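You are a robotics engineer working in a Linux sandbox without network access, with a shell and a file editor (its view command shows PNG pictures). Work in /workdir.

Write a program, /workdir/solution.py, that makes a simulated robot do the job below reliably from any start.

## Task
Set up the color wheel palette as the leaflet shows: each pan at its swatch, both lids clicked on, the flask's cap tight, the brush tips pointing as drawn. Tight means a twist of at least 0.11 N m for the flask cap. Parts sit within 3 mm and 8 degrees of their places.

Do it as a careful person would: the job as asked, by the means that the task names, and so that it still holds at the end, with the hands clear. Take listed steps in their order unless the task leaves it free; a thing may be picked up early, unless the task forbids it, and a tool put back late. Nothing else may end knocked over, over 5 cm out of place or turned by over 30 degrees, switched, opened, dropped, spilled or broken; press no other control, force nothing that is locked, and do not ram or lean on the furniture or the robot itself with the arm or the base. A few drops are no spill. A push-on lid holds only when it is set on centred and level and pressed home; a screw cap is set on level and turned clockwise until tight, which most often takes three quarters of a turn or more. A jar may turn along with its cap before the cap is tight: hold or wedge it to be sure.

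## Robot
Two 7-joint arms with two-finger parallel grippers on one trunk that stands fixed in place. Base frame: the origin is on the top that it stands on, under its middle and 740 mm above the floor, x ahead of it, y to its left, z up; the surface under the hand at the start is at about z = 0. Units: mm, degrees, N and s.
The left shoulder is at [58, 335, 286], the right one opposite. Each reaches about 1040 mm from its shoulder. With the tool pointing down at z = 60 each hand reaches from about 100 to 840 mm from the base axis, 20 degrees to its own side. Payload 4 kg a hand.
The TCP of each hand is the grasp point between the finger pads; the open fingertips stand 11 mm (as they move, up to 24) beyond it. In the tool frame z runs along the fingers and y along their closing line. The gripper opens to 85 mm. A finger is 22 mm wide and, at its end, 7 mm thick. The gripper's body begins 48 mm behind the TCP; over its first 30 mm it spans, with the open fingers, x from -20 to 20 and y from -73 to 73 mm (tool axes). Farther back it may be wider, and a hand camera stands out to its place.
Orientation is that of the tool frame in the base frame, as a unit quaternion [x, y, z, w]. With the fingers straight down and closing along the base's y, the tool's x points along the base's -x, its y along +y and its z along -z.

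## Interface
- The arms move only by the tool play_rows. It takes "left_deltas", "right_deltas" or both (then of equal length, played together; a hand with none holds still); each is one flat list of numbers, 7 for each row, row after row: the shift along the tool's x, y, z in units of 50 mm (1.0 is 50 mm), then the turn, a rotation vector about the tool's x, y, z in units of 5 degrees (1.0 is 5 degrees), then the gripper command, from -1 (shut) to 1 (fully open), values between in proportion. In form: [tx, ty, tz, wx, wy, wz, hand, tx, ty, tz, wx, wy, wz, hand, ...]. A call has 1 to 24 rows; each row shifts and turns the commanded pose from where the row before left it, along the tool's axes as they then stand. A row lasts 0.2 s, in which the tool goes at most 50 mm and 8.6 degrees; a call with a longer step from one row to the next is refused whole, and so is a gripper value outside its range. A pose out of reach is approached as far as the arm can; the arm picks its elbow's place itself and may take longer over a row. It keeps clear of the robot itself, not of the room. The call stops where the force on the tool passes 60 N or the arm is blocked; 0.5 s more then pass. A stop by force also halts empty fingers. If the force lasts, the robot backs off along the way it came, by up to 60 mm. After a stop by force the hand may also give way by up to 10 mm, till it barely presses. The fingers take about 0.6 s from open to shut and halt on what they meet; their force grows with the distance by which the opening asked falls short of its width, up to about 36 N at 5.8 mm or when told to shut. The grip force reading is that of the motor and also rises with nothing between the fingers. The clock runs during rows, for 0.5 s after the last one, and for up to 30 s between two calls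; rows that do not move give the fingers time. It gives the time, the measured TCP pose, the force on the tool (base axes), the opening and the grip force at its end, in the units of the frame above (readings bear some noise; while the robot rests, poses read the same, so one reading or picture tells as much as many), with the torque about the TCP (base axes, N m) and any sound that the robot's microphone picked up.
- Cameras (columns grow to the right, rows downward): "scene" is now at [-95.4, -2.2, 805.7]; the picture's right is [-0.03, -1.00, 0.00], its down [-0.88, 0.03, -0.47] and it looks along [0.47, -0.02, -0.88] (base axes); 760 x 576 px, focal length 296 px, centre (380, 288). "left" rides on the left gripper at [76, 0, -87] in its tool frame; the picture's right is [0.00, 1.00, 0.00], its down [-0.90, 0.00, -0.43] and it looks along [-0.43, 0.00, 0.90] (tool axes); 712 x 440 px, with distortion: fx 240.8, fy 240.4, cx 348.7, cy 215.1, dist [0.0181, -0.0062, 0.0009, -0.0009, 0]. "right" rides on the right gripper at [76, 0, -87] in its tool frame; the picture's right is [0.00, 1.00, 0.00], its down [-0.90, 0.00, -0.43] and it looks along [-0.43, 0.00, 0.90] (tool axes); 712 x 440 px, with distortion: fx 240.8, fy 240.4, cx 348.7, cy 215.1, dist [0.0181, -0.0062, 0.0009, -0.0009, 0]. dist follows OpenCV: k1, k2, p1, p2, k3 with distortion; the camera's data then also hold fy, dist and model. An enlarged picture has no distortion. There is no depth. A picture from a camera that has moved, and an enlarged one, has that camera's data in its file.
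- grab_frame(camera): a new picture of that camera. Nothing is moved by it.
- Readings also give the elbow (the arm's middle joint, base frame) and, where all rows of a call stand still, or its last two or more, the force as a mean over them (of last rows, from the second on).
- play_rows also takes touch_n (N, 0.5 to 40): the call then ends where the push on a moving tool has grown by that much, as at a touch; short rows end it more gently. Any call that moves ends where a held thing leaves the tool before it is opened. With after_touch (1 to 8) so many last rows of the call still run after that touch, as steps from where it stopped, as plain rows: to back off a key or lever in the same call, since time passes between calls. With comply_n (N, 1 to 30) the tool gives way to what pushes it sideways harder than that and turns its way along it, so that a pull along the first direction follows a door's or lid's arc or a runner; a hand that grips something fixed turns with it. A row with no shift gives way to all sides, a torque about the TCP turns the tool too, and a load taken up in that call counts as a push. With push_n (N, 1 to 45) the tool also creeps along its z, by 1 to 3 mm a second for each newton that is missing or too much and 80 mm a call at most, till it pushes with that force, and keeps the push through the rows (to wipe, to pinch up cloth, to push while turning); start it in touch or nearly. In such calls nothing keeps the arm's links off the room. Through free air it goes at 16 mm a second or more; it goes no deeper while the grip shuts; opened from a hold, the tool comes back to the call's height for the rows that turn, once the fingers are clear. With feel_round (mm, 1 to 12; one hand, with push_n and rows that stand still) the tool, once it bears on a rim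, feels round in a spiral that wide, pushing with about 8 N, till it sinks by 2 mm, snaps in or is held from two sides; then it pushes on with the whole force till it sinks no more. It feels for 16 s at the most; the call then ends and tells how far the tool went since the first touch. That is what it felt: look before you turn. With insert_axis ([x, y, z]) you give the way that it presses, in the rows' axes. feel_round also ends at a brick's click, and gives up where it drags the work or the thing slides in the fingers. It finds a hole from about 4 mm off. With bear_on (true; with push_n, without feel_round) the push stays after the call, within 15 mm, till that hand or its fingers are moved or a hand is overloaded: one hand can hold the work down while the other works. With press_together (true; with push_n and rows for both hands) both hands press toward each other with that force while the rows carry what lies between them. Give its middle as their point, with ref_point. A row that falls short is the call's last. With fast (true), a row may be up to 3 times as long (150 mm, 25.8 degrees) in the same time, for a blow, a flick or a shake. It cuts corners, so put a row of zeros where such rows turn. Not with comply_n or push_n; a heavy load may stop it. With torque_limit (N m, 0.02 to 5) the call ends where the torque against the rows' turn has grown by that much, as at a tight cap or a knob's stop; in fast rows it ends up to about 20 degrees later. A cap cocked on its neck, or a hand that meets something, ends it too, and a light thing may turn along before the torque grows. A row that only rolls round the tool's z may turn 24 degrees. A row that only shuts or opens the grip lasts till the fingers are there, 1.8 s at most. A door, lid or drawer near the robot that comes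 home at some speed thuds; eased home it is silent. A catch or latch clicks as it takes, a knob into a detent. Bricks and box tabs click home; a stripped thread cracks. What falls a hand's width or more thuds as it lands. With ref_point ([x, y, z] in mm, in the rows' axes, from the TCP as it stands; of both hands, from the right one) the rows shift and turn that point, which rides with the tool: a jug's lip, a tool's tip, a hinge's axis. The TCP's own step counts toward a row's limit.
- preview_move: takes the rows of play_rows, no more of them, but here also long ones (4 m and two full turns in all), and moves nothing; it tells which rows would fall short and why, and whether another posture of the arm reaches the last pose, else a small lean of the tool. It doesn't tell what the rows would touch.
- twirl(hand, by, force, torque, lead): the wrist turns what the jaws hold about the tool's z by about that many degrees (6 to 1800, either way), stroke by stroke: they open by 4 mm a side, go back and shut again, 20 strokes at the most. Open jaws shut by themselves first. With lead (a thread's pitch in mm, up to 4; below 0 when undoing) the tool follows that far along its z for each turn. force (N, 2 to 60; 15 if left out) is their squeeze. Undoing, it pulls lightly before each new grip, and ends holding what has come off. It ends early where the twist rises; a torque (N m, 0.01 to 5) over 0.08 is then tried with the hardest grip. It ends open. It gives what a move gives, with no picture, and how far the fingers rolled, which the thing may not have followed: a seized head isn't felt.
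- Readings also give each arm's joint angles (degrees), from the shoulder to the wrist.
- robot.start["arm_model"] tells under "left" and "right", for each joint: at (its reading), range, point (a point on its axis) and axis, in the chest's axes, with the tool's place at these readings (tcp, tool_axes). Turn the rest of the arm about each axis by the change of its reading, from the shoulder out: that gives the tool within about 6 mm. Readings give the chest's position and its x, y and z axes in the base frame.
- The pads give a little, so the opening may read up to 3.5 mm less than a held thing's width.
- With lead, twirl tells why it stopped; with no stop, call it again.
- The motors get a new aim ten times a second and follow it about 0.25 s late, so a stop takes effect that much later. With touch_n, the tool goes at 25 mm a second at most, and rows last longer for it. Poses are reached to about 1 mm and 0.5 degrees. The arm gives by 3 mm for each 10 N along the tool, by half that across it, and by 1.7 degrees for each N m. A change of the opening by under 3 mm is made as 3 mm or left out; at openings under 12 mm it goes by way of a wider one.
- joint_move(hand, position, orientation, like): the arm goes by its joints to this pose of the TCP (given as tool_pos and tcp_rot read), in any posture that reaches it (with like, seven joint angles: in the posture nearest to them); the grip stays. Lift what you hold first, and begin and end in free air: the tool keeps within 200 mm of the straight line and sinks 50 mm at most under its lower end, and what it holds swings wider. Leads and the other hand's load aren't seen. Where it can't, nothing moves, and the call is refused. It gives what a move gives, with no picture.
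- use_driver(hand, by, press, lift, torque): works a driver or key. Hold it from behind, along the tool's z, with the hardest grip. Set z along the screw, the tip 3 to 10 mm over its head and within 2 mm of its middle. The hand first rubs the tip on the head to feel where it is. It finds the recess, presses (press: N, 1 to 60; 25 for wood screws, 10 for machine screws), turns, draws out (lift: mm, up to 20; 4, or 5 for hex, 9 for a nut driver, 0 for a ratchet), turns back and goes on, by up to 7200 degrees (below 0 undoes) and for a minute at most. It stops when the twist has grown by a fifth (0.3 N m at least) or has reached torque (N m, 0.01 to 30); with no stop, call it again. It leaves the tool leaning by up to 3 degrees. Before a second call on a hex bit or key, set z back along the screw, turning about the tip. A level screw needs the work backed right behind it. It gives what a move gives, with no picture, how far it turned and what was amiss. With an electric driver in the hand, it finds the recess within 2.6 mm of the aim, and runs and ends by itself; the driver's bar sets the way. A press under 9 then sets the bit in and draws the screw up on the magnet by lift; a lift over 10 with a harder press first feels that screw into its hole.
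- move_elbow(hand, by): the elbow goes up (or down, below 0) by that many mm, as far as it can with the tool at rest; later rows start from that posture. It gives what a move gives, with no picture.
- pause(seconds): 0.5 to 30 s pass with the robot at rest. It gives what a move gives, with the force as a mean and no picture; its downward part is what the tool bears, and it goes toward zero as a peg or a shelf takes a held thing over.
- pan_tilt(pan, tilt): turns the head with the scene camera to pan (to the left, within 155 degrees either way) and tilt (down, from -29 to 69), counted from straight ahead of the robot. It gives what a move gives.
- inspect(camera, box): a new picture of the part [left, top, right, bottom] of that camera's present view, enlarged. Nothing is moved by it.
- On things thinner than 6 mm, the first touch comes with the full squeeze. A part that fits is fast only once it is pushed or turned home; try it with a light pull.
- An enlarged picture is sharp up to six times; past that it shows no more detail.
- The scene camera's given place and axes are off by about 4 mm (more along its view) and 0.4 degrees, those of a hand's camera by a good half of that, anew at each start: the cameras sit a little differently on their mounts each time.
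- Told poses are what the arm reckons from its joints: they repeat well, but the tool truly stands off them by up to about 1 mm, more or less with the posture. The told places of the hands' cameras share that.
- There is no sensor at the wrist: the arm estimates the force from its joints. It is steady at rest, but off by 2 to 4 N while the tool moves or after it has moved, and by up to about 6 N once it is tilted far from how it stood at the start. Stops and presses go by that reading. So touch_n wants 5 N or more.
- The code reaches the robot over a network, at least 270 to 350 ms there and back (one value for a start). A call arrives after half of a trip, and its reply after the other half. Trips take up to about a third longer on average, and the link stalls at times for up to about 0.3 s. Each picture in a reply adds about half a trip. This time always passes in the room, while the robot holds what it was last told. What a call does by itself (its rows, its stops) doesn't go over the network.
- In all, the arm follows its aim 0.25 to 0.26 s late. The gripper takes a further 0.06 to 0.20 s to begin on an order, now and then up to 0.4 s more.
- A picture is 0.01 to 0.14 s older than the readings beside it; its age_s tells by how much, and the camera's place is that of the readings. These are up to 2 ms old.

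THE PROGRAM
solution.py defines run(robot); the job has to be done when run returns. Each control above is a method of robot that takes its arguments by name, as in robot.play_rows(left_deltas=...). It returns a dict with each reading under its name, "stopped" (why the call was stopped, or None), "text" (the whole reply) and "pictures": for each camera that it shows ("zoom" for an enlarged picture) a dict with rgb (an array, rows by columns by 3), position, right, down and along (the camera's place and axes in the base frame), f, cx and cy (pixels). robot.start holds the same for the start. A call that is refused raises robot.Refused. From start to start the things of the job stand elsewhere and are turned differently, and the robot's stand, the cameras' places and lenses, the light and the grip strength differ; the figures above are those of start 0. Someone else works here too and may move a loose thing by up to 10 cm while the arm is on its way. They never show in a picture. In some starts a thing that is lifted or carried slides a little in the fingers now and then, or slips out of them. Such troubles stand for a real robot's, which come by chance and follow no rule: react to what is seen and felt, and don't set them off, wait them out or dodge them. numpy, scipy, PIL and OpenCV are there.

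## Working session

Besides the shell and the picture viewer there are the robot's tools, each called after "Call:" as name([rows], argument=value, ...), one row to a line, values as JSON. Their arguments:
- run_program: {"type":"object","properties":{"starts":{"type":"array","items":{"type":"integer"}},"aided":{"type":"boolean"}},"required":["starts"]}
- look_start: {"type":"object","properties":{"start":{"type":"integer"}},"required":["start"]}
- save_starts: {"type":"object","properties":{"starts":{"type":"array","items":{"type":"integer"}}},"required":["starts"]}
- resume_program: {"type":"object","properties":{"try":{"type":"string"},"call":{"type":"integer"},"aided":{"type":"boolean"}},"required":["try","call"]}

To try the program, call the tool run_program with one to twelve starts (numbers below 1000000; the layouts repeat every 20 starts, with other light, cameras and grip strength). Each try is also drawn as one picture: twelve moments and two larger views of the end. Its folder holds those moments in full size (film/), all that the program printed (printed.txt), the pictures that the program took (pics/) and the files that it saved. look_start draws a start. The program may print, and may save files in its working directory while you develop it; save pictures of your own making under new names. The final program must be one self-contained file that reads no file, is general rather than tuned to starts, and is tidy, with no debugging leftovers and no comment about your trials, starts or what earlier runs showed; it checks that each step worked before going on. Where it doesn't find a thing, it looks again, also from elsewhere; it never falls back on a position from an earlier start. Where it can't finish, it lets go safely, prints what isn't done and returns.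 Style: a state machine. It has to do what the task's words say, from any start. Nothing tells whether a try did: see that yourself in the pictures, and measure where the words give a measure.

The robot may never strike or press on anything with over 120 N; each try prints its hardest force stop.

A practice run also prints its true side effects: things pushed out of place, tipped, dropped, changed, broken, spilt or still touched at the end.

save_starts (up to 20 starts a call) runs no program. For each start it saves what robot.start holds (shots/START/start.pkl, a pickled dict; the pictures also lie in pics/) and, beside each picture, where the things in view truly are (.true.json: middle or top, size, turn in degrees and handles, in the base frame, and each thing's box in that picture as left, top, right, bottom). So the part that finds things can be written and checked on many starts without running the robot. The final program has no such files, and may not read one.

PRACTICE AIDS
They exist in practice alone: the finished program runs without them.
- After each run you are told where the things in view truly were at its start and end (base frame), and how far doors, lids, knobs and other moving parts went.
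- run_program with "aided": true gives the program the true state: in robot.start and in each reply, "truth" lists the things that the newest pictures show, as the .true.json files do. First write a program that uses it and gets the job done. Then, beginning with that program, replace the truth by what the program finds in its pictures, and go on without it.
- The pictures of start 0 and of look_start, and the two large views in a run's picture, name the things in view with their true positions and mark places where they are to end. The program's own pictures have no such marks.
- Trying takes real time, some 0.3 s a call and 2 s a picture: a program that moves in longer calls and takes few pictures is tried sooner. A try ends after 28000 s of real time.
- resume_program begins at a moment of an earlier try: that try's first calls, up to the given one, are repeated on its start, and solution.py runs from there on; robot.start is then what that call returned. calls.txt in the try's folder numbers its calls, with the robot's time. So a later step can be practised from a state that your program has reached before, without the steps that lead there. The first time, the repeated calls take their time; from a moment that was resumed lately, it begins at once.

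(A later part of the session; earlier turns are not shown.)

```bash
    def gaze(self, arm, place, radius, height, yaws, tiles=(1, 1)):
        self.use(arm).travel(arm.gazes(place, height, yaws), self.solids())
        return arm.look(around(place, radius), tiles)

    def overview(self):
        self.use(self.arm).park(self.solids())
        self.robot.pan_tilt(pan=0, tilt=62)
        frame = View([self.robot.grab_frame(camera="scene")["pictures"]["scene"]]).told
        return self.head.look(frame, grid((0, 560), (-600, 600), [0]), (3, 2))

    def views(self, spot=None):
        """Views of the table, each from elsewhere, beginning around the spot."""
        looks = [self.overview]
        if spot is not None:
            looks.insert(0, functools.partial(self.gaze, self.arm, spot, 140, 200, range(-90, 91, 30), (2, 2)))
        side = 0 if spot is None else spot[1]
        for arm in sorted(self.arms, key=lambda arm: -arm.sign * side):
            looks += [functools.partial(self.gaze, arm, np.array([x, arm.sign * y, 0]), 200, 280,
                                        arm.sign * np.array(yaws), (2, 2))
                      for x, y, yaws in ((240, 590, (55, 75)), (420, 330, (0, 20)), (200, 250, (-50, -80, 50, 80)),
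                                         (330, 30, (-40, -70)))]
        for look in looks:
            try:
                yield look()
            except Setback as trouble:
                print(f"a view is left out: {trouble}")

    def sight_wheel(self, view, blinds=()):
        """Measures the wheel in a hand's view."""
        guess = pose([*self.wheel[:2, 3], WHEEL_TOP], yawed(yaw_of(self.wheel)))
        wheel, agreement = fit(WHEEL, [view], guess, (2, 2, 1.5, 0.3, 0.3, 1), blinds=[*self.placed(), *blinds])
        if agreement < 0.4:
            raise Setback("the palette is not where it was")
        self.wheel = wheel

    def sight_held(self):
        """Measures the part in the fingers and the wheel under it, in one picture."""
        arm, kind = self.arm, self.step.kind
        guess = arm.tool @ self.held
        marks = around(self.seat_of(self.step)[:3, 3], 100 if kind is BRUSH else 45)
        view = arm.look(np.vstack([marks, kind.body.at(guess).skin(50)]))
        frame, agreement = gripped(kind, view, guess, arm.tool)
        if agreement < 0.4:
            raise Setback("it does not show in the fingers")
        self.held = inv(arm.tool) @ frame
        self.sight_wheel(view, [kind.body.at(frame)])

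    def tool_over_seat(self, height):
        return shifted(self.seat_of(self.step), UP * height) @ self.plan.twist @ inv(self.held)

    def sits(self, step, view):
        """The step's part as the view has it, and whether it sits in its seat."""
        seat = shifted(self.seat_of(step), -UP * step.kind.drawn_on)
        thing = settle(step.kind, view, seat, 2)
        off = inv(seat) @ thing.frame
        turned = abs(wrapped(yaw_of(off), step.kind.period)) if step.kind.period else 0
        return thing, (thing.agreement > 0.35 and thing.unlike[step.tint] < 0.7 and norm(off[:2, 3]) < 2.2
                       and abs(off[2, 3]) < 2.2 and max(tilt_of(off), turned) < 5)

    # ---- the states

    def survey(self):
        for view in self.views():
            self.wheel = find_wheel(view)
            if self.wheel is not None:
                self.take_stock(view)
                return State.CALIBRATE
        raise Setback("it was not found")

    def calibrate(self):
        """Finds how a hand's camera truly sits, from three views of the wheel."""
        arm, views, wheels = self.uncalibrated[0], [], []
        for yaws in ((70, 50, 30), (0, -15, 15), (-70, -50, -30)):
            views.append(self.gaze(arm, self.wheel[:3, 3], 120, 165, arm.sign * np.array(yaws)))
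            wheels.append(find_wheel(views[-1]))
            if wheels[-1] is None:
                raise Setback("a hand's camera does not find it")
        mount, self.wheel, miss = lens_mount(views, wheels)
        if miss > 2:
            raise Setback("a hand's views of it disagree")
        arm.camera.mount = mount
        self.uncalibrated.remove(arm)
        return State.CALIBRATE if self.uncalibrated else State.CHOOSE

    def choose(self):
        step = next((step for step in self.steps if not step.done and not step.lost
                     and (step.under is None or step.under.done)), None)
        if step is not self.step:
            self.step, self.spot, self.shunned, self.plan = step, None, [], None
        if step is None:
            return State.INSPECT
        if step.placed is not None:
            return State.PRESS if step.kind is LID else State.SCREW
        self.thing = self.part_for(step)
        return State.SEARCH if self.thing is None else State.APPROACH

    def search(self):
        for view in self.views(self.spot):
            wheel = find_wheel(view)
            if wheel is not None and norm((wheel - self.wheel)[:2, 3]) > 2 + 20 * view.grain(wheel[:3, 3]) ** 2:
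                self.wheel = pose([*wheel[:2, 3], WHEEL_TOP], yawed(yaw_of(wheel)))
            self.take_stock(view)
            if self.part_for(self.step):
                return State.CHOOSE
        raise Setback("it was not found")

    def approach(self):
        """Goes over the part, and plans anew till the plan rests on a look from there."""
        for _ in range(5):
            thing, seat = self.thing, self.seat_of(self.step)
            self.spot, self.plan = thing.middle, None
            self.plan = plan = plan_move(self.arms, thing, seat, self.floor_at(thing), self.height_over(thing, seat),
                                         self.solids(thing), self.shunned)
            arm, lookout = self.use(plan.arm), lookouts(thing.frame @ plan.grasp)
            if np.abs(plan.posture - arm.read("joint angles")).max() < 12 and thing.grain < 0.5:
                if norm((lookout - arm.tool)[:3, 3]) < 30:
                    return State.GRASP
            arm.travel(lookout, self.solids(), plan.posture[None])
            self.take_stock(arm.look(around(thing.middle, 115 if thing.kind is BRUSH else 90)))
            self.thing = self.part_for(self.step)
            if self.thing is None:
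                return State.SEARCH
        raise Setback("it is not seen twice in one place")

    def grasp(self):
        arm, plan, thing, kind = self.arm, self.plan, self.thing, self.step.kind
        pick, over = thing.frame @ plan.grasp, kind.body.size[2] - kind.hold + 14
        arm.opening = plan.opening
        arm.line(lookouts(pick), backed(pick, over), step=30)
        near = settle(kind, arm.look(around(thing.middle, 70 if kind is BRUSH else 32)), thing.frame, 3)
        self.things.remove(thing)
        if near.merit < 0.45:
            raise Setback("it is no longer there")
        self.things.append(near)
        self.thing, frame = near, aligned(near, thing.frame)
        if self.part_for(self.step) is not near or norm((frame - thing.frame)[:3, 3]) > 6 \
                or angle_between(frame, thing.frame) > 8:
            raise Setback("it looks different from close by")
        pick = frame @ plan.grasp
        pick = shifted(pick, UP * max(self.floor_at(near) - self.floor_at(thing) - (frame - thing.frame)[2, 3], 0))
        arm.line(arm.true_to(backed(pick, over - 10)))
        if arm.line(arm.true_to(pick), step=4, touch_n=TOUCH):
            if arm.tool[2, 3] > pick[2, 3] + 2.5:
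                raise Setback("the fingers met something")
            arm.lift(0.8)
        arm.grip(0)
        self.things.remove(near)
        if abs(arm.read("width") - plan.width) > 3.5:
            raise Setback("the fingers did not close on it")
        arm.holds, self.held = arm.read("width"), centred(kind, inv(arm.tool) @ frame, inv(plan.grasp))
        return State.CARRY

    def carry(self):
        arm, plan = self.arm, self.plan
        arm.lift(plan.height - self.thing.frame[2, 3], step=12)
        arm.line(self.tool_over_seat(plan.height - self.seat_of(self.step)[2, 3]), spin=plan.spin)
        return State.SEAT

    def seat(self):
        """Lines the part up over its seat and lowers it in by feel."""
        arm, kind = self.arm, self.step.kind
        for _ in range(7):
            self.sight_held()
            goal = self.tool_over_seat(kind.sunk + 3)
            if clearance(self.tool_over_seat(1), self.plan.width, self.solids()) < 0:
                raise Setback("it has slid too far in the fingers")
            off = self.held[:3, 3] @ (arm.tool - goal)[:3, :3].T + (arm.tool - goal)[:3, 3]
            if norm(off[:2]) > 1.0 or abs(off[2]) > 2 or angle_between(arm.tool, goal) > 2:
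                arm.line(arm.true_to(shifted(goal, UP * 4)))
                arm.line(arm.true_to(goal), step=2)
                continue
            arm.line(*(arm.true_to(self.tool_over_seat(height)) for height in (kind.sunk + 1, -2.5)),
                     step=1.5, touch_n=TOUCH)
            if not self.is_down():
                arm.lift(-5, step=1.2, touch_n=TOUCH + 2)
            if self.is_down():
                return self.release()
            arm.lift(4)
        raise Setback("it does not go into its seat")

    def is_down(self):
        foot = self.arm.tool @ self.held
        return foot[2, 3] - self.seat_of(self.step)[2, 3] < max(self.step.kind.sunk - 2.3, 1.8)

    def release(self):
        step = self.step
        self.spot = self.seat_of(step)[:3, 3]
        if step.kind is CAP:
            return State.SCREW
        self.arm.grip(self.plan.width + 7)
        return State.PRESS if step.kind is LID else State.VERIFY

    def upright_over(self, frame, height, opening):
        """The tool pointing straight down, with its fingertips at the height over the frame's origin."""
        yaw = yaw_of(self.arm.aim @ pose(rotation=tool_down(0).T))
        return pose(frame[:3, 3] + UP * (height + tip_reach(opening)), tool_down(yaw))

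    def press(self):
        """Presses the lid home with the shut fingers."""
        arm, seat, top = self.arm, self.seat_of(self.step), LID.body.size[2]
        arm.lift(top + 12)
        arm.grip(0)
        arm.line(self.upright_over(seat, top + 4, 0))
        arm.line(arm.true_to(self.upright_over(seat, top - 22, 0)), step=1.5, touch_n=LID_PUSH)
        home = "snap" in arm.heard or arm.tip[2] < seat[2, 3] + top - 0.7 * LID.drawn_on
        arm.lift(12)
        arm.grip(LID.body.size[0] + 14)
        if not home:
            raise Setback("it did not click")
        return State.VERIFY

    def screw(self):
        arm, seat, width = self.arm, self.seat_of(self.step), CAP.body.size[0]
        upright = self.upright_over(seat, CAP.hold, width)
        if angle_between(arm.tool, upright) > 1.5:
            arm.grip(width + 10)
            arm.line(arm.true_to(upright), step=3)
        for _ in range(4):
            arm.twirl(by=720, force=15, torque=CAP_TORQUE, lead=2.4)
            if "twist" in arm.reply["text"] or arm.reply["stopped"]:
                arm.grip(width + 14)
                return State.VERIFY
        raise Setback("it does not get tight")

    def verify(self):
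        arm, step = self.arm, self.step
        arm.lift(step.kind.body.size[2] - step.kind.hold + 14)
        view = arm.look(around(self.spot, 100 if step.kind is BRUSH else 50))
        self.sight_wheel(view, [step.kind.body.at(self.seat_of(step))])
        thing, sits = self.sits(step, view)
        if not sits:
            raise Setback("it does not sit in its seat")
        local = inv(self.wheel) @ self.seat_of(step)
        step.placed = shifted(local, (inv(self.wheel) @ thing.frame - local)[:3, 3] * (1, 1, 0))
        step.done = True
        return State.CHOOSE

    def recover(self):
        """Sets down what the hand holds, draws it up, and looks anew."""
        arm = self.arm
        if self.plan is not None:
            self.shunned.append((arm, self.thing.frame @ self.plan.grasp))
        if arm.holds:
            self.put_back()
        elif self.held is not None:
            self.spot = arm.tip * (1, 1, 0) + UP * WHEEL_TOP
        self.held = self.plan = None
        if arm.opening < arm.read("width") - 1:
            arm.grip(arm.read("width") + 7)
        arm.rise()
        if self.step is None:
            return State.SURVEY if self.uncalibrated else State.CHOOSE
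        return State.CHOOSE if self.step.lost else State.SEARCH

    def put_back(self):
        """Sets the held part down where it was taken; if that has failed once, where it is."""
        arm, plan = self.arm, self.plan
        self.plan = None
        if plan is not None:
            self.spot, back = self.thing.middle, self.thing.frame @ plan.grasp
            high = shifted(back, UP * (plan.height - self.thing.frame[2, 3]))
            arm.lift(max(high[2, 3] - arm.aim[2, 3], 0), step=12)
            there = norm((high - arm.aim)[:2, 3]) < 5
            arm.line(high, spin=0 if there else -plan.spin)
        arm.lift(-max(arm.tip[2], 0), step=3, touch_n=TOUCH)
        arm.grip(arm.holds + 7)

    def inspect(self):
        return State.END

    def finish(self):
        """Lets go safely, clears the hands away, and tells what is not done."""
        for action in (self.put_back,) * bool(self.arm.holds) + tuple(
                functools.partial(arm.park, self.solids()) for arm in self.arms):
            try:
                action()
            except (Setback, self.robot.Refused) as trouble:
                print(f"clearing away: {trouble}")
        undone = [step.name for step in self.steps if not step.done]
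        print(f"Not done: {', '.join(undone)}." if undone else "The palette is set up.")


def run(robot):
    Job(robot).run()
E
python - <<'E'
def sub(f,a,b):
    s=open(f).read(); assert s.count(a)==1,(f,a,s.count(a)); open(f,'w').write(s.replace(a,b))
sub('src/15_kit.py','''    raised: float = 0.0  # how high it mostly lies over the ground
''','''    raised: float = 0.0  # how high it mostly lies over the ground
    drawn_on: float = 0  # how much lower it sits once it is fastened
''')
sub('src/15_kit.py','(35, 90, 190)}, 2.5, 3.0)','(35, 90, 190)}, 2.5, 3.0, drawn_on=2.5)')
sub('src/15_kit.py','(56, 55, 56)}, 4.0, 2.0)','(56, 55, 56)}, 4.0, 2.0, drawn_on=6.0)')
sub('src/15_kit.py','    fast: bool = False\n','    done: bool = False\n')
sub('src/17_find.py','''def find_things(view, wheel):''','''def aligned(thing, frame):
    """Of the poses in which the thing looks the same, the one nearest to the frame."""
    turned = yaw_of(inv(thing.frame) @ frame)
    period = thing.kind.period
    return thing.frame @ pose(rotation=yawed(turned - wrapped(turned, period) if period else turned))


def centred(kind, held, planned):
    """A part's pose in the tool's frame once the pads have pushed it square and to their middle."""
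    pitch = turn_of(held[:3, :3] @ planned[:3, :3].T)[1]
    return pose(held[:3, 3] * (1, 0, 1), turn([0, pitch, 0]) @ planned[:3, :3])


def gripped(kind, view, guess, tool):
    """The pose of the part in the fingers, where it may have slid and turned between the pads."""
    axes, spread = tool[:3, :3], (2, 0.7, 1, 0.7, 3, 0.7)
    frame, agreement = fit(kind.model, [view], guess, spread, 2, axes)
    if agreement < 0.8:
        pads = apply(tool, UP * 20)
        guesses = tries(guess, pads, np.arange(-9, 10, 1.5), [0], np.arange(-3, 10, 1.5), [0], range(-30, 31, 5), [0],
                        axes=axes)
        slid, better = fit(kind.model, [view], best_guess(kind.model[::2], view, guesses), (2, 0.7, 3, 1, 5, 1), 2, axes)
        if better > agreement + 0.05:
            return slid, better
    return frame, agreement


def find_things(view, wheel):''')
sub('src/17_find.py','''    return pose(solved.x[:3], turn(solved.x[3:6])), np.abs(solved.fun).max()''','''    return (pose(solved.x[:3], turn(solved.x[3:6])), pose([*solved.x[6:8], WHEEL_TOP], yawed(solved.x[8])),
            np.abs(solved.fun).max())''')
sub('src/17_find.py','''"""How the camera sits off its told place, from the wheel as several of its views have it."""''','''"""From the wheel as several views have it: how the camera sits off its told place, the wheel, the worst miss."""''')
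E
cat > dev.py <<'E'


# ================= dev hooks (never part of the final file)
import time as _time, pickle as _pickle, os as _os
np.set_printoptions(precision=2, suppress=True, linewidth=200)
_LOG = None; _T0 = _time.time(); _N = [0]; _JOB = [None]; _TRUTH = {}
def L(*a):
    global _LOG
    if _LOG is None: _LOG = open('log.txt', 'w')
    print(*a, file=_LOG, flush=True)
def P(f): return '%s r%s' % (f[:3, 3].round(2), turn_of(f[:3, :3]).round(1))
def PY(f): return '%s yaw %.1f tilt %.1f' % (f[:3, 3].round(2), yaw_of(f), tilt_of(f))
class _R:
    def __init__(s, r): s.r = r; s.start = r.start; s.Refused = r.Refused
    def __getattr__(s, name):
        def call(**k):
            _N[0] += 1
            try: o = getattr(s.r, name)(**k)
            except s.r.Refused as e:
                L('   #%d %s REFUSED %s' % (_N[0], name, e)); raise
            if name in ('inspect', 'grab_frame'):
                _TRUTH['now'] = o.get('truth') or []
                L('   #%d %s %s %s' % (_N[0], name, k.get('camera'), k.get('box'))); return o
            h = k.get('hand') or ('left' if 'left_deltas' in k else 'right')
            extra = [l for l in o['text'].split('\n') if not l.startswith(('left_', 'right_', 'chest', 'head', 'clock')) and 'joints allow' not in l]
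            L('   #%d %s %s n%d %s p%s F%s w%.1f t%.0f %s' % (_N[0], name, h[0], len(k.get(h + '_deltas', [])) // 7, {a: b for a, b in k.items() if a in ('touch_n', 'push_n')} or '',
              o[h + '_tool_pos'], o[h + '_contact_force'], o[h + '_width'], o['clock'], ' | '.join(extra)[:400]))
            return o
        return call
def _truth(thing):
    best = None
    for t in _TRUTH.get('now', []):
        d = thing.middle - t['centre']
        if norm(d) < 25 and (best is None or norm(d) < norm(best[1])): best = (t['name'], d)
    return 'vs %s %s' % (best[0][:10], best[1].round(1)) if best else ''
def _wrap(owner, name, after=None, before=None):
    f = getattr(owner, name) if owner else globals()[name]
    def g(*a, **k):
        if before: before(*a, **k)
        o = f(*a, **k)
        if after: after(o, *a, **k)
        return o
    if owner: setattr(owner, name, g)
    else: globals()[name] = g
for _s in State:
    if hasattr(Job, _s.name.lower()):
        _wrap(Job, _s.name.lower(), before=lambda job, _s=_s: L('== %s %s (real %.0f cpu %.0f)' % (_s.name, job.step.name if job.step else '', _time.time() - _T0, _time.process_time())))
_wrap(Job, 'count', before=lambda job, st, tr: L('!! SETBACK', st.name, tr))
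_wrap(None, 'lens_mount', lambda o, *a: L('  mount', P(o[0]), 'wheel', PY(o[1]), 'miss %.2f' % o[2]))
_wrap(None, 'find_wheel', lambda o, *a: L('  find_wheel', None if o is None else PY(o)))
_wrap(None, 'plan_move', lambda o, arms, th, *a: L('  plan', o.arm.side, 'thing', PY(th.frame), 'agr %.2f odd %.2f' % (th.agreement, th.oddness), _truth(th), 'lean %.0f w %.0f/%.0f spin %.0f h %.0f' % (np.degrees(np.arcsin(o.grasp[2, 0])), o.width, o.opening, o.spin, o.height), 'q', o.posture.round()))
_wrap(None, 'aligned', lambda o, th, fr: L('  near', PY(th.frame), 'agr %.2f odd %.2f' % (th.agreement, th.oddness), 'moved', (o - fr)[:3, 3].round(1), '%.1f' % angle_between(o, fr), _truth(th)))
_wrap(None, 'gripped', lambda o, kind, view, guess, tool: L('  held', P(inv(tool) @ o[0])[:24], 'change', P(inv(tool) @ o[0] @ inv(guess) @ tool @ pose((inv(tool) @ guess)[:3, 3]) @ pose(-(inv(tool) @ guess)[:3, 3]))[-22:], 'd', (inv(tool) @ o[0] - inv(tool) @ guess)[:3, 3].round(2), 'agr %.2f' % o[1]))
_fit = fit
def fit(model, views, guess, spread, *a, **k):
    o = _fit(model, views, guess, spread, *a, **k)
    if model is WHEEL: L('  wheel', PY(o[0]), 'agr %.2f' % o[1])
    return o
_wrap(Job, 'sight_held', lambda o, job: L('  off seat', P(inv(job.seat_of(job.step) @ job.plan.twist) @ job.arm.tool @ job.held)))
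_wrap(Job, 'is_down', lambda o, job: L('  down', o, P(inv(job.seat_of(job.step) @ job.plan.twist) @ job.arm.tool @ job.held)))
_wrap(Job, 'sits', lambda o, job, step, view: L('  sits', step.name, o[1], PY(inv(job.seat_of(step)) @ o[0].frame), 'agr %.2f unlike %.2f' % (o[0].agreement, o[0].unlike[step.tint])))
_wrap(Job, 'take_stock', lambda o, job, view: L('  stock', len(job.things), ' '.join('%s%s%.1f' % (min(t.unlike, key=t.unlike.get)[:4], t.middle.round().astype(int), t.merit) for t in job.things if view.sees(t.middle[None])[0]).replace('  ', ' ')))
_run = run
def run(robot):
    try: _run(_R(robot))
    finally: L('END real %.0f cpu %.0f' % (_time.time() - _T0, _time.process_time()))
E
cat > mk.sh <<'E'
#!/bin/sh
# mk.sh [dev|extra files]: builds solution.py
cd /workdir; cat src/*.py "$@" > solution.py; python -m pyflakes solution.py 2>/dev/null; python -c "import solution"
E
chmod +x mk.sh; ./mk.sh dev.py
```

```text
(no output)
```

Call:
run_program(starts=[0], aided=true)

```text
start 0: the program ran to its end; ended at 946 s after 539 calls; force stops 0; side effects: none; picture: runs/012_start0/film.png
truly, at the start (base frame, mm): lemon whole pan middle [296.0, 283.0, 12.0], turned 175.0 degrees; ochre whole pan middle [240.0, 247.0, 12.0], turned 3.0 degrees; orange whole pan middle [420.0, 257.0, 12.0], turned 91.0 degrees; scarlet whole pan middle [426.0, 195.0, 12.0], turned -6.0 degrees; rose whole pan middle [349.0, 190.0, 12.0], turned -116.0 degrees; violet whole pan middle [204.0, 371.0, 6.0], turned -98.0 degrees; ultramarine whole pan middle [364.0, 247.0, 12.0], turned 0.0 degrees; turquoise whole pan middle [240.0, 195.0, 12.0], turned 5.0 degrees; sap green whole pan middle [302.0, 195.0, 12.0], turned 0.0 degrees; umber whole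 pan middle [240.0, 299.0, 12.0], turned 4.0 degrees; gray whole pan middle [412.0, 301.0, 12.0], turned -159.0 degrees; black whole pan middle [351.0, 305.0, 12.0], turned -153.0 degrees; dipper cup middle [240.0, -220.0, 18.0], turned -90.0 degrees; dipper cup middle [155.0, -306.0, 12.0], turned 20.0 degrees; square water flask middle [383.0, -220.0, 33.0], turned -87.0 degrees; red travel brush middle [445.0, -253.0, 23.0], turned -160.0 degrees
truly, at the end (base frame, mm): lemon whole pan middle [429.0, 23.0, 29.0], turned -180.0 degrees; ochre whole pan middle [416.0, -21.0, 29.0], turned -30.0 degrees; orange whole pan middle [384.0, -53.0, 29.0], turned 117.0 degrees; scarlet whole pan middle [340.0, -65.0, 29.0], turned 90.0 degrees; rose whole pan middle [296.0, -54.0, 29.0], turned -120.0 degrees; violet whole pan middle [264.0, -21.0, 29.0], turned -151.0 degrees; ultramarine whole pan middle [252.0, 23.0, 29.0], turned 0.0 degrees; turquoise whole pan middle [264.0, 68.0, 29.0], turned -31.0 degrees; sap green whole pan middle [296.0, 100.0, 29.0], turned -60.0 degrees; umber whole pan middle [340.0, 111.0, 29.0], turned 89.0 degrees; gray whole pan middle [384.0, 100.0, 29.0], turned -120.0 degrees; black whole pan middle [416.0, 66.0, 29.0], turned -150.0 degrees; dipper cup middle [340.0, -23.0, 35.0], turned -97.0 degrees; square water flask middle [340.0, 24.0, 50.0], turned -90.0 degrees; red travel brush middle [319.0, -118.0, 35.0], turned -90.0 degrees; green travel brush middle [330.0, -147.0, 35.0], turned -88.0 degrees
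palette, calibrate: a hand's views of it disagree
turquoise pan, verify: it does not sit in its seat
left cup, grasp: it looks different from close by
left cup's lid, grasp: it looks different from close by
The palette is set up.
```

View /workdir/runs/012_start0/film.png

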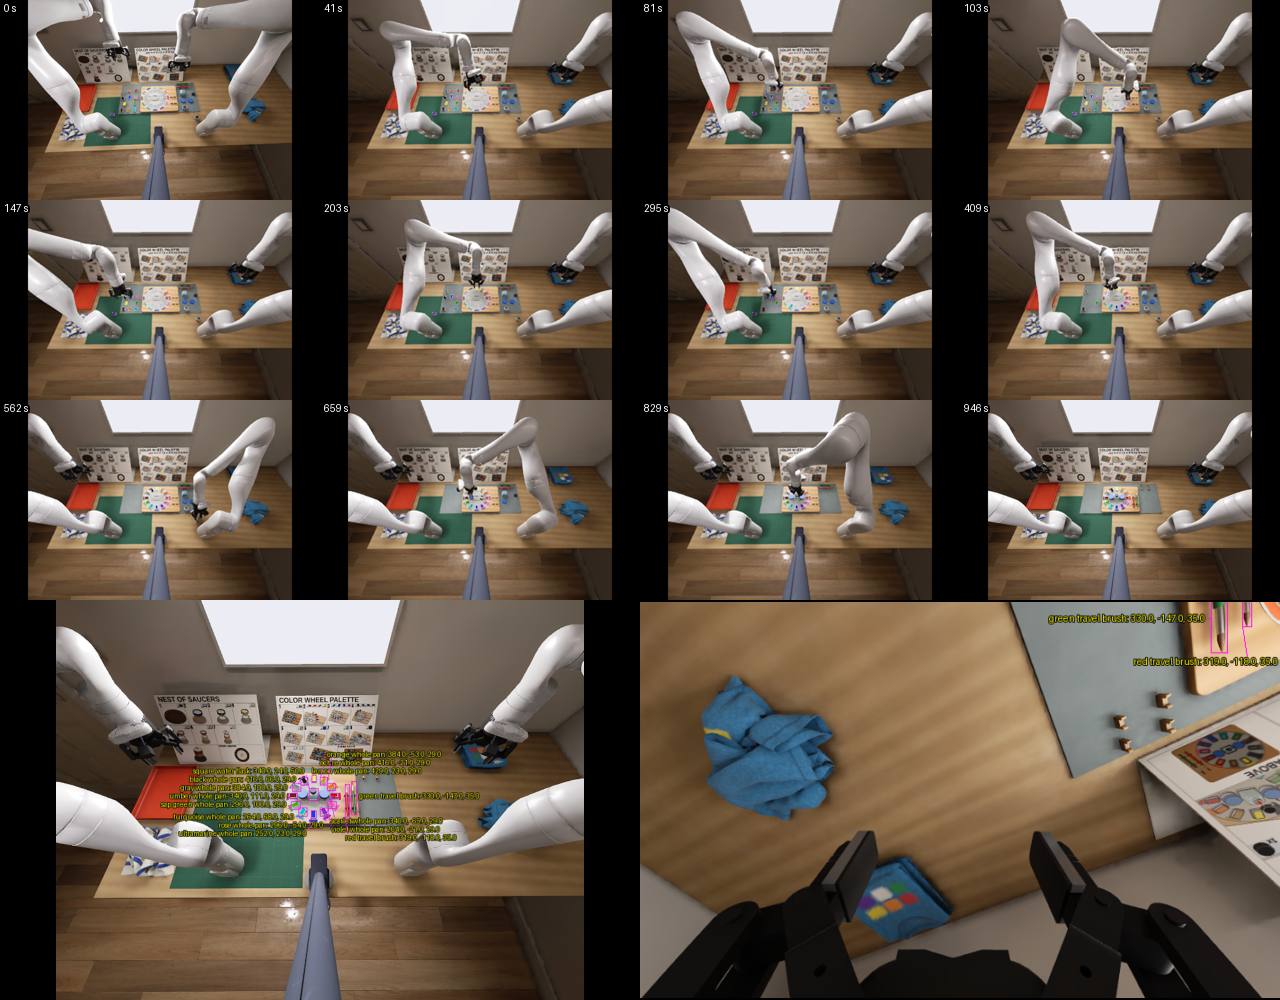

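```bash
cd /workdir; wc runs/012_start0/log.txt; head -130 runs/012_start0/log.txt | cut -c1-260
```

```text
 1087 13742 77584 runs/012_start0/log.txt
== SURVEY  (real 0 cpu 0)
   #1 joint_move r n0  p[349.9, -499.5, 280.1] F[0.6, -2.2, -0.3] w85.2 t5 
   #2 joint_move l n0  p[349.8, 499.8, 280.3] F[0.3, 1.9, 1.1] w85.2 t9 
   #3 pan_tilt r n0  p[350.1, -499.5, 280.0] F[0.4, -1.9, 0.3] w85.2 t10 
   #4 grab_frame scene None
   #5 inspect scene [144, 196, 305, 318]
   #6 inspect scene [144, 313, 305, 435]
   #7 inspect scene [298, 196, 459, 318]
   #8 inspect scene [298, 313, 459, 435]
   #9 inspect scene [453, 196, 614, 318]
   #10 inspect scene [453, 313, 614, 435]
  wheel [339.13  27.09  20.79] yaw 0.2 tilt 0.2 agr 0.99
  find_wheel [339.13  27.09  20.79] yaw 0.2 tilt 0.2
  stock 20 ultr[363 253  8]1.0 oran[420 263  7]1.0 turq[239 200  8]1.0 gree[ 488 -233  17]1.0 lid[ 313 -217  9]1.0 sap [301 200  9]0.9 lemo[295 288  8]0.9 scar[425 200  8]0.9 red [ 448 -233  17]0.9 blac[349 310  9]0.9 rose[348 195  8]0.9 lid[ 310 -282  8]0.9 o
== CALIBRATE  (real 11 cpu 6)
   #11 joint_move r n0  p[354.4, 18.2, 164.9] F[-0.6, -1.9, 0.6] w85.2 t24 
   #12 inspect right [163, 95, 532, 323]
  wheel [341.66  24.81  23.82] yaw -0.1 tilt 0.4 agr 0.98
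  find_wheel [341.66  24.81  23.82] yaw -0.1 tilt 0.4
   #13 joint_move r n0  p[355.7, 22.3, 164.9] F[-1.0, -1.4, -0.4] w85.2 t27 
   #14 inspect right [168, 99, 525, 320]
  wheel [341.55  25.03  23.81] yaw -0.1 tilt 0.4 agr 0.98
  find_wheel [341.55  25.03  23.81] yaw -0.1 tilt 0.4
   #15 joint_move r n0  p[309.6, 9.3, 165.4] F[0.1, 0.1, -1.2] w85.2 t30 
   #16 inspect right [177, 86, 521, 298]
  wheel [340.22  25.16  23.97] yaw -0.1 tilt 0.4 agr 0.99
  find_wheel [340.22  25.16  23.97] yaw -0.1 tilt 0.4
  mount [ 0.52 -0.76  1.18] r[-0.  -0.4 -0.1] wheel [340.66  24.16  22.6 ] yaw -0.1 tilt 0.0 miss 0.36
== CALIBRATE  (real 18 cpu 7)
   #17 joint_move r n0  p[349.8, -500.3, 280.1] F[0.2, -1.1, -0.8] w85.2 t36 
   #18 joint_move l n0  p[354.6, 32.0, 164.7] F[0.5, 2.3, -1.5] w85.2 t41 
   #19 inspect left [162, 95, 533, 324]
  wheel [342.46  23.33  20.8 ] yaw -0.2 tilt 1.4 agr 0.70
  find_wheel [342.46  23.33  20.8 ] yaw -0.2 tilt 1.4
   #20 joint_move l n0  p[306.5, 23.8, 164.9] F[1.2, 1.0, -0.3] w85.2 t44 
   #21 inspect left [176, 85, 522, 299]
  wheel [344.35  22.5   17.58] yaw -0.2 tilt 0.3 agr 0.97
  find_wheel [344.35  22.5   17.58] yaw -0.2 tilt 0.3
   #22 joint_move l n0  p[310.3, 41.4, 164.8] F[0.8, -0.4, 0.1] w85.2 t48 
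   #23 inspect left [175, 86, 520, 299]
  wheel [343.06  20.69  17.93] yaw -0.2 tilt 0.3 agr 0.98
  find_wheel [343.06  20.69  17.93] yaw -0.2 tilt 0.3
  mount [-0.6  -1.52 -4.14] r[-0.3  0.2 -0.1] wheel [342.03  22.88  22.6 ] yaw 0.0 tilt 0.0 miss 3.76
!! SETBACK CALIBRATE a hand's views of it disagree
== RECOVER  (real 25 cpu 8)
== SURVEY  (real 25 cpu 8)
   #24 joint_move l n0  p[350.1, 500.5, 280.0] F[1.5, 0.5, 0.5] w85.2 t54 
   #25 pan_tilt r n0  p[349.9, -500.2, 280.0] F[0.2, -1.2, -0.8] w85.2 t55 
   #26 grab_frame scene None
   #27 inspect scene [144, 196, 305, 318]
   #28 inspect scene [144, 313, 305, 435]
   #29 inspect scene [298, 196, 459, 318]
   #30 inspect scene [298, 313, 459, 435]
   #31 inspect scene [453, 196, 614, 318]
   #32 inspect scene [453, 313, 614, 435]
  wheel [339.13  27.09  20.78] yaw 0.2 tilt 0.2 agr 0.99
  find_wheel [339.13  27.09  20.78] yaw 0.2 tilt 0.2
  stock 20 gree[ 488 -233  17]1.0 turq[239 200  8]1.0 ultr[363 252  8]1.0 ochr[238 252  9]0.9 oran[420 263  7]1.0 lid[ 313 -217  9]0.9 scar[425 200  8]0.9 sap [301 200  9]0.9 red [ 448 -233  17]0.9 lemo[295 288  8]0.9 rose[348 195  8]0.9 lid[ 310 -281  9]0.9 u
== CALIBRATE  (real 35 cpu 13)
   #33 joint_move l n0  p[353.4, 34.6, 164.5] F[2.9, -0.2, 0.1] w85.2 t68 
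   #34 inspect left [164, 96, 533, 324]
  wheel [342.94  23.52  17.08] yaw -0.1 tilt 0.3 agr 0.94
  find_wheel [342.94  23.52  17.08] yaw -0.1 tilt 0.3
   #35 joint_move l n0  p[303.5, 26.6, 164.7] F[0.7, 1.2, 0.1] w85.2 t71 
   #36 inspect left [176, 86, 519, 298]
  wheel [344.46  22.68  17.79] yaw -0.2 tilt 0.3 agr 0.99
  find_wheel [344.46  22.68  17.79] yaw -0.2 tilt 0.3
   #37 joint_move l n0  p[308.4, 44.1, 165.2] F[0.5, 0.8, -0.2] w85.2 t75 
   #38 inspect left [177, 86, 520, 298]
  wheel [343.38  20.6   17.95] yaw -0.2 tilt 0.3 agr 0.98
  find_wheel [343.38  20.6   17.95] yaw -0.2 tilt 0.3
  mount [ 0.25 -0.58 -5.84] r[ 0.2  0.2 -0. ] wheel [340.72  23.61  22.6 ] yaw -0.1 tilt 0.0 miss 0.58
== CHOOSE  (real 42 cpu 14)
== APPROACH scarlet pan (real 42 cpu 14)
  plan left thing [425.46 200.33   2.72] yaw 174.3 tilt 0.0 agr 0.98 odd 0.07 vs scarlet wh [-0.5  5.3 -3.8] lean -0 w 20/34 spin 96 h 49 q [-25.  40. -69. 108.  42.  63. 124.]
   #39 joint_move l n0  p[425.9, 200.6, 163.7] F[0.9, -0.8, 1.0] w85.2 t78 
   #40 inspect left [211, 80, 486, 250]
  stock 20 ultr[364 248 12]1.0 scar[427 196 11]1.0 rose[349 191 13]1.0 oran[421 258 11]1.0 gray[414 304  9]1.0 blac[349 310  9]0.9
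  plan left thing [426.7  195.99   5.59] yaw 173.8 tilt 0.1 agr 1.00 odd 0.00 vs scarlet wh [ 0.7  1.  -0.9] lean -0 w 20/34 spin 96 h 49 q [-24.  40. -69. 108.  42.  63. 125.]
== GRASP scarlet pan (real 45 cpu 16)
   #41 play_rows l n5  p[425.5, 195.1, 54.3] F[-1.3, 1.5, 0.8] w34.4 t81 
   #42 inspect left [277, 186, 420, 275]
  near [426.06 195.94   6.87] yaw 173.8 tilt 0.0 agr 0.93 odd 0.16 moved [-0.6 -0.1  1.3] 0.1 vs scarlet wh [0.1 0.9 0.4]
   #43 play_rows l n1  p[426.5, 197.4, 45.8] F[2.4, 0.2, 0.5] w34.4 t83 
   #44 play_rows l n3 {'touch_n': 7.0} p[426.2, 195.3, 35.0] F[0.8, 0.4, 0.5] w34.4 t84 
   #45 play_rows l n1  p[426.4, 195.4, 35.3] F[0.0, 0.0, 1.3] w20.0 t86 
== CARRY scarlet pan (real 48 cpu 16)
   #46 play_rows l n4  p[425.8, 195.2, 77.8] F[2.1, -0.6, -2.1] w20.0 t87 
   #47 play_rows l n20  p[340.4, -64.6, 76.9] F[0.4, -0.3, 1.8] w20.0 t92 
== SEAT scarlet pan (real 51 cpu 16)
   #48 inspect left [247, 156, 448, 280]
  held [-1.76 -0.02 28.84] r[17 change .43] r[-0.1 -3.3  0.2] d [-2.2  -0.02  0.41] agr 0.98
  wheel [341.17  24.3   22.69] yaw -0.1 tilt 0.0 agr 1.00
  off seat [-1.38 -0.49 25.39] r[ 0.   3.5 -0.1]
   #49 play_rows l n1  p[340.0, -63.9, 63.6] F[1.3, -0.6, 1.1] w20.0 t94 
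   #50 play_rows l n3  p[341.3, -64.4, 58.7] F[2.3, 0.5, 1.5] w20.0 t95 
   #51 inspect left [240, 167, 456, 301]
  held [-1.21 -0.31 29.44] r[17 change .55] r[-0.   2.5  0.1] d [ 0.55 -0.29  0.6 ] agr 0.87
  wheel [340.9   24.31  22.79] yaw -0.1 tilt 0.0 agr 1.00
  off seat [0.68 1.   6.5 ] r[ 0.1 -2.4  0.1]
   #52 play_rows l n1  p[340.2, -64.4, 63.2] F[0.4, 1.2, 0.0] w20.0 t96 
   #53 play_rows l n3  p[340.5, -65.5, 59.8] F[1.1, 1.2, 0.8] w20.0 t98 
   #54 inspect left [241, 167, 452, 297]
  held [-1.06 -0.31 29.66] r[17 change .22] r[-0.1 -0.1  0.1] d [ 0.15 -0.01  0.22] agr 0.86
  wheel [340.97  24.1   22.84] yaw -0.2 tilt 0.1 agr 0.99
  off seat [0.38 0.18 7.36] r[-0.   0.3  0.1]
   #55 play_rows l n8 {'touch_n': 7.0} p[340.3, -65.5, 52.5] F[1.1, 0.5, 3.1] w20.0 t102 stopped in row 8 (left hand): the force on the tool changed by as much as was asked; the commanded pose now lies on the row's line, as far along as the tool got
  down True [0.39 0.06 0.07] r[0.1 0.3 0.1]
  down True [0.39 0.06 0.07] r[0.1 0.3 0.1]
   #56 play_rows l n1  p[340.3, -65.5, 52.5] F[1.0, 0.3, 2.2] w26.8 t103 
== VERIFY scarlet pan (real 57 cpu 16)
   #57 play_rows l n1  p[340.5, -64.6, 73.0] F[-0.7, 0.9, 0.3] w26.8 t104 
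   #58 inspect left [236, 150, 459, 288]
  wheel [341.08  23.94  22.9 ] yaw -0.2 tilt 0.1 agr 0.95
  sits scarlet pan True [1.31 0.11 1.16] yaw 0.1 tilt 0.1 agr 1.00 unlike 0.38
== CHOOSE scarlet pan (real 58 cpu 16)
== APPROACH orange pan (real 58 cpu 16)
  plan left thing [420.74 258.25   5.83] yaw 90.7 tilt 0.0 agr 0.97 odd 0.02 vs orange who [ 0.7  1.3 -0.7] lean -0 w 20/34 spin 29 h 49 q [-35.  38. -70. 112.  41.  61.  36.]
   #59 play_rows l n3  p[340.6, -64.9, 164.1] F[2.6, 1.2, -0.4] w26.8 t106 
   #60 play_rows l n1  p[340.6, -64.7, 163.3] F[2.7, 1.3, 0.0] w85.2 t108 
   #61 joint_move l n0  p[420.2, 258.3, 163.7] F[1.1, 0.9, -1.6] w85.2 t112 
   #62 inspect left [207, 81, 485, 253]
  stock 19 oran[421 258 11]1.0 rose[349 191 13]1.0 ultr[364 248 12]1.0 lemo[295 285 10]1.0 blac[351 307 10]0.9 gray[414 304  9]1.0 sap [301 200  9]0.9
  plan left thing [420.74 258.25   5.83] yaw 90.7 tilt 0.0 agr 0.97 odd 0.02 vs orange who [ 0.7  1.3 -0.7] lean -0 w 20/34 spin 29 h 49 q [-35.  38. -70. 112.  41.  61.  36.]
== GRASP orange pan (real 61 cpu 17)
   #63 play_rows l n5  p[421.5, 258.2, 55.3] F[0.3, -0.1, 1.3] w33.6 t115 
   #64 inspect left [276, 183, 421, 272]
  near [420.63 257.53   6.38] yaw 90.8 tilt 0.0 agr 0.99 odd 0.15 moved [-0.1 -0.7  0.6] 0.2 vs orange who [ 0.6  0.5 -0.1]
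   #65 play_rows l n1  p[420.0, 258.2, 45.3] F[1.2, 0.8, 1.7] w33.6 t116 
   #66 play_rows l n3 {'touch_n': 7.0} p[421.1, 257.3, 34.7] F[1.5, 0.1, 1.4] w33.6 t118 
```

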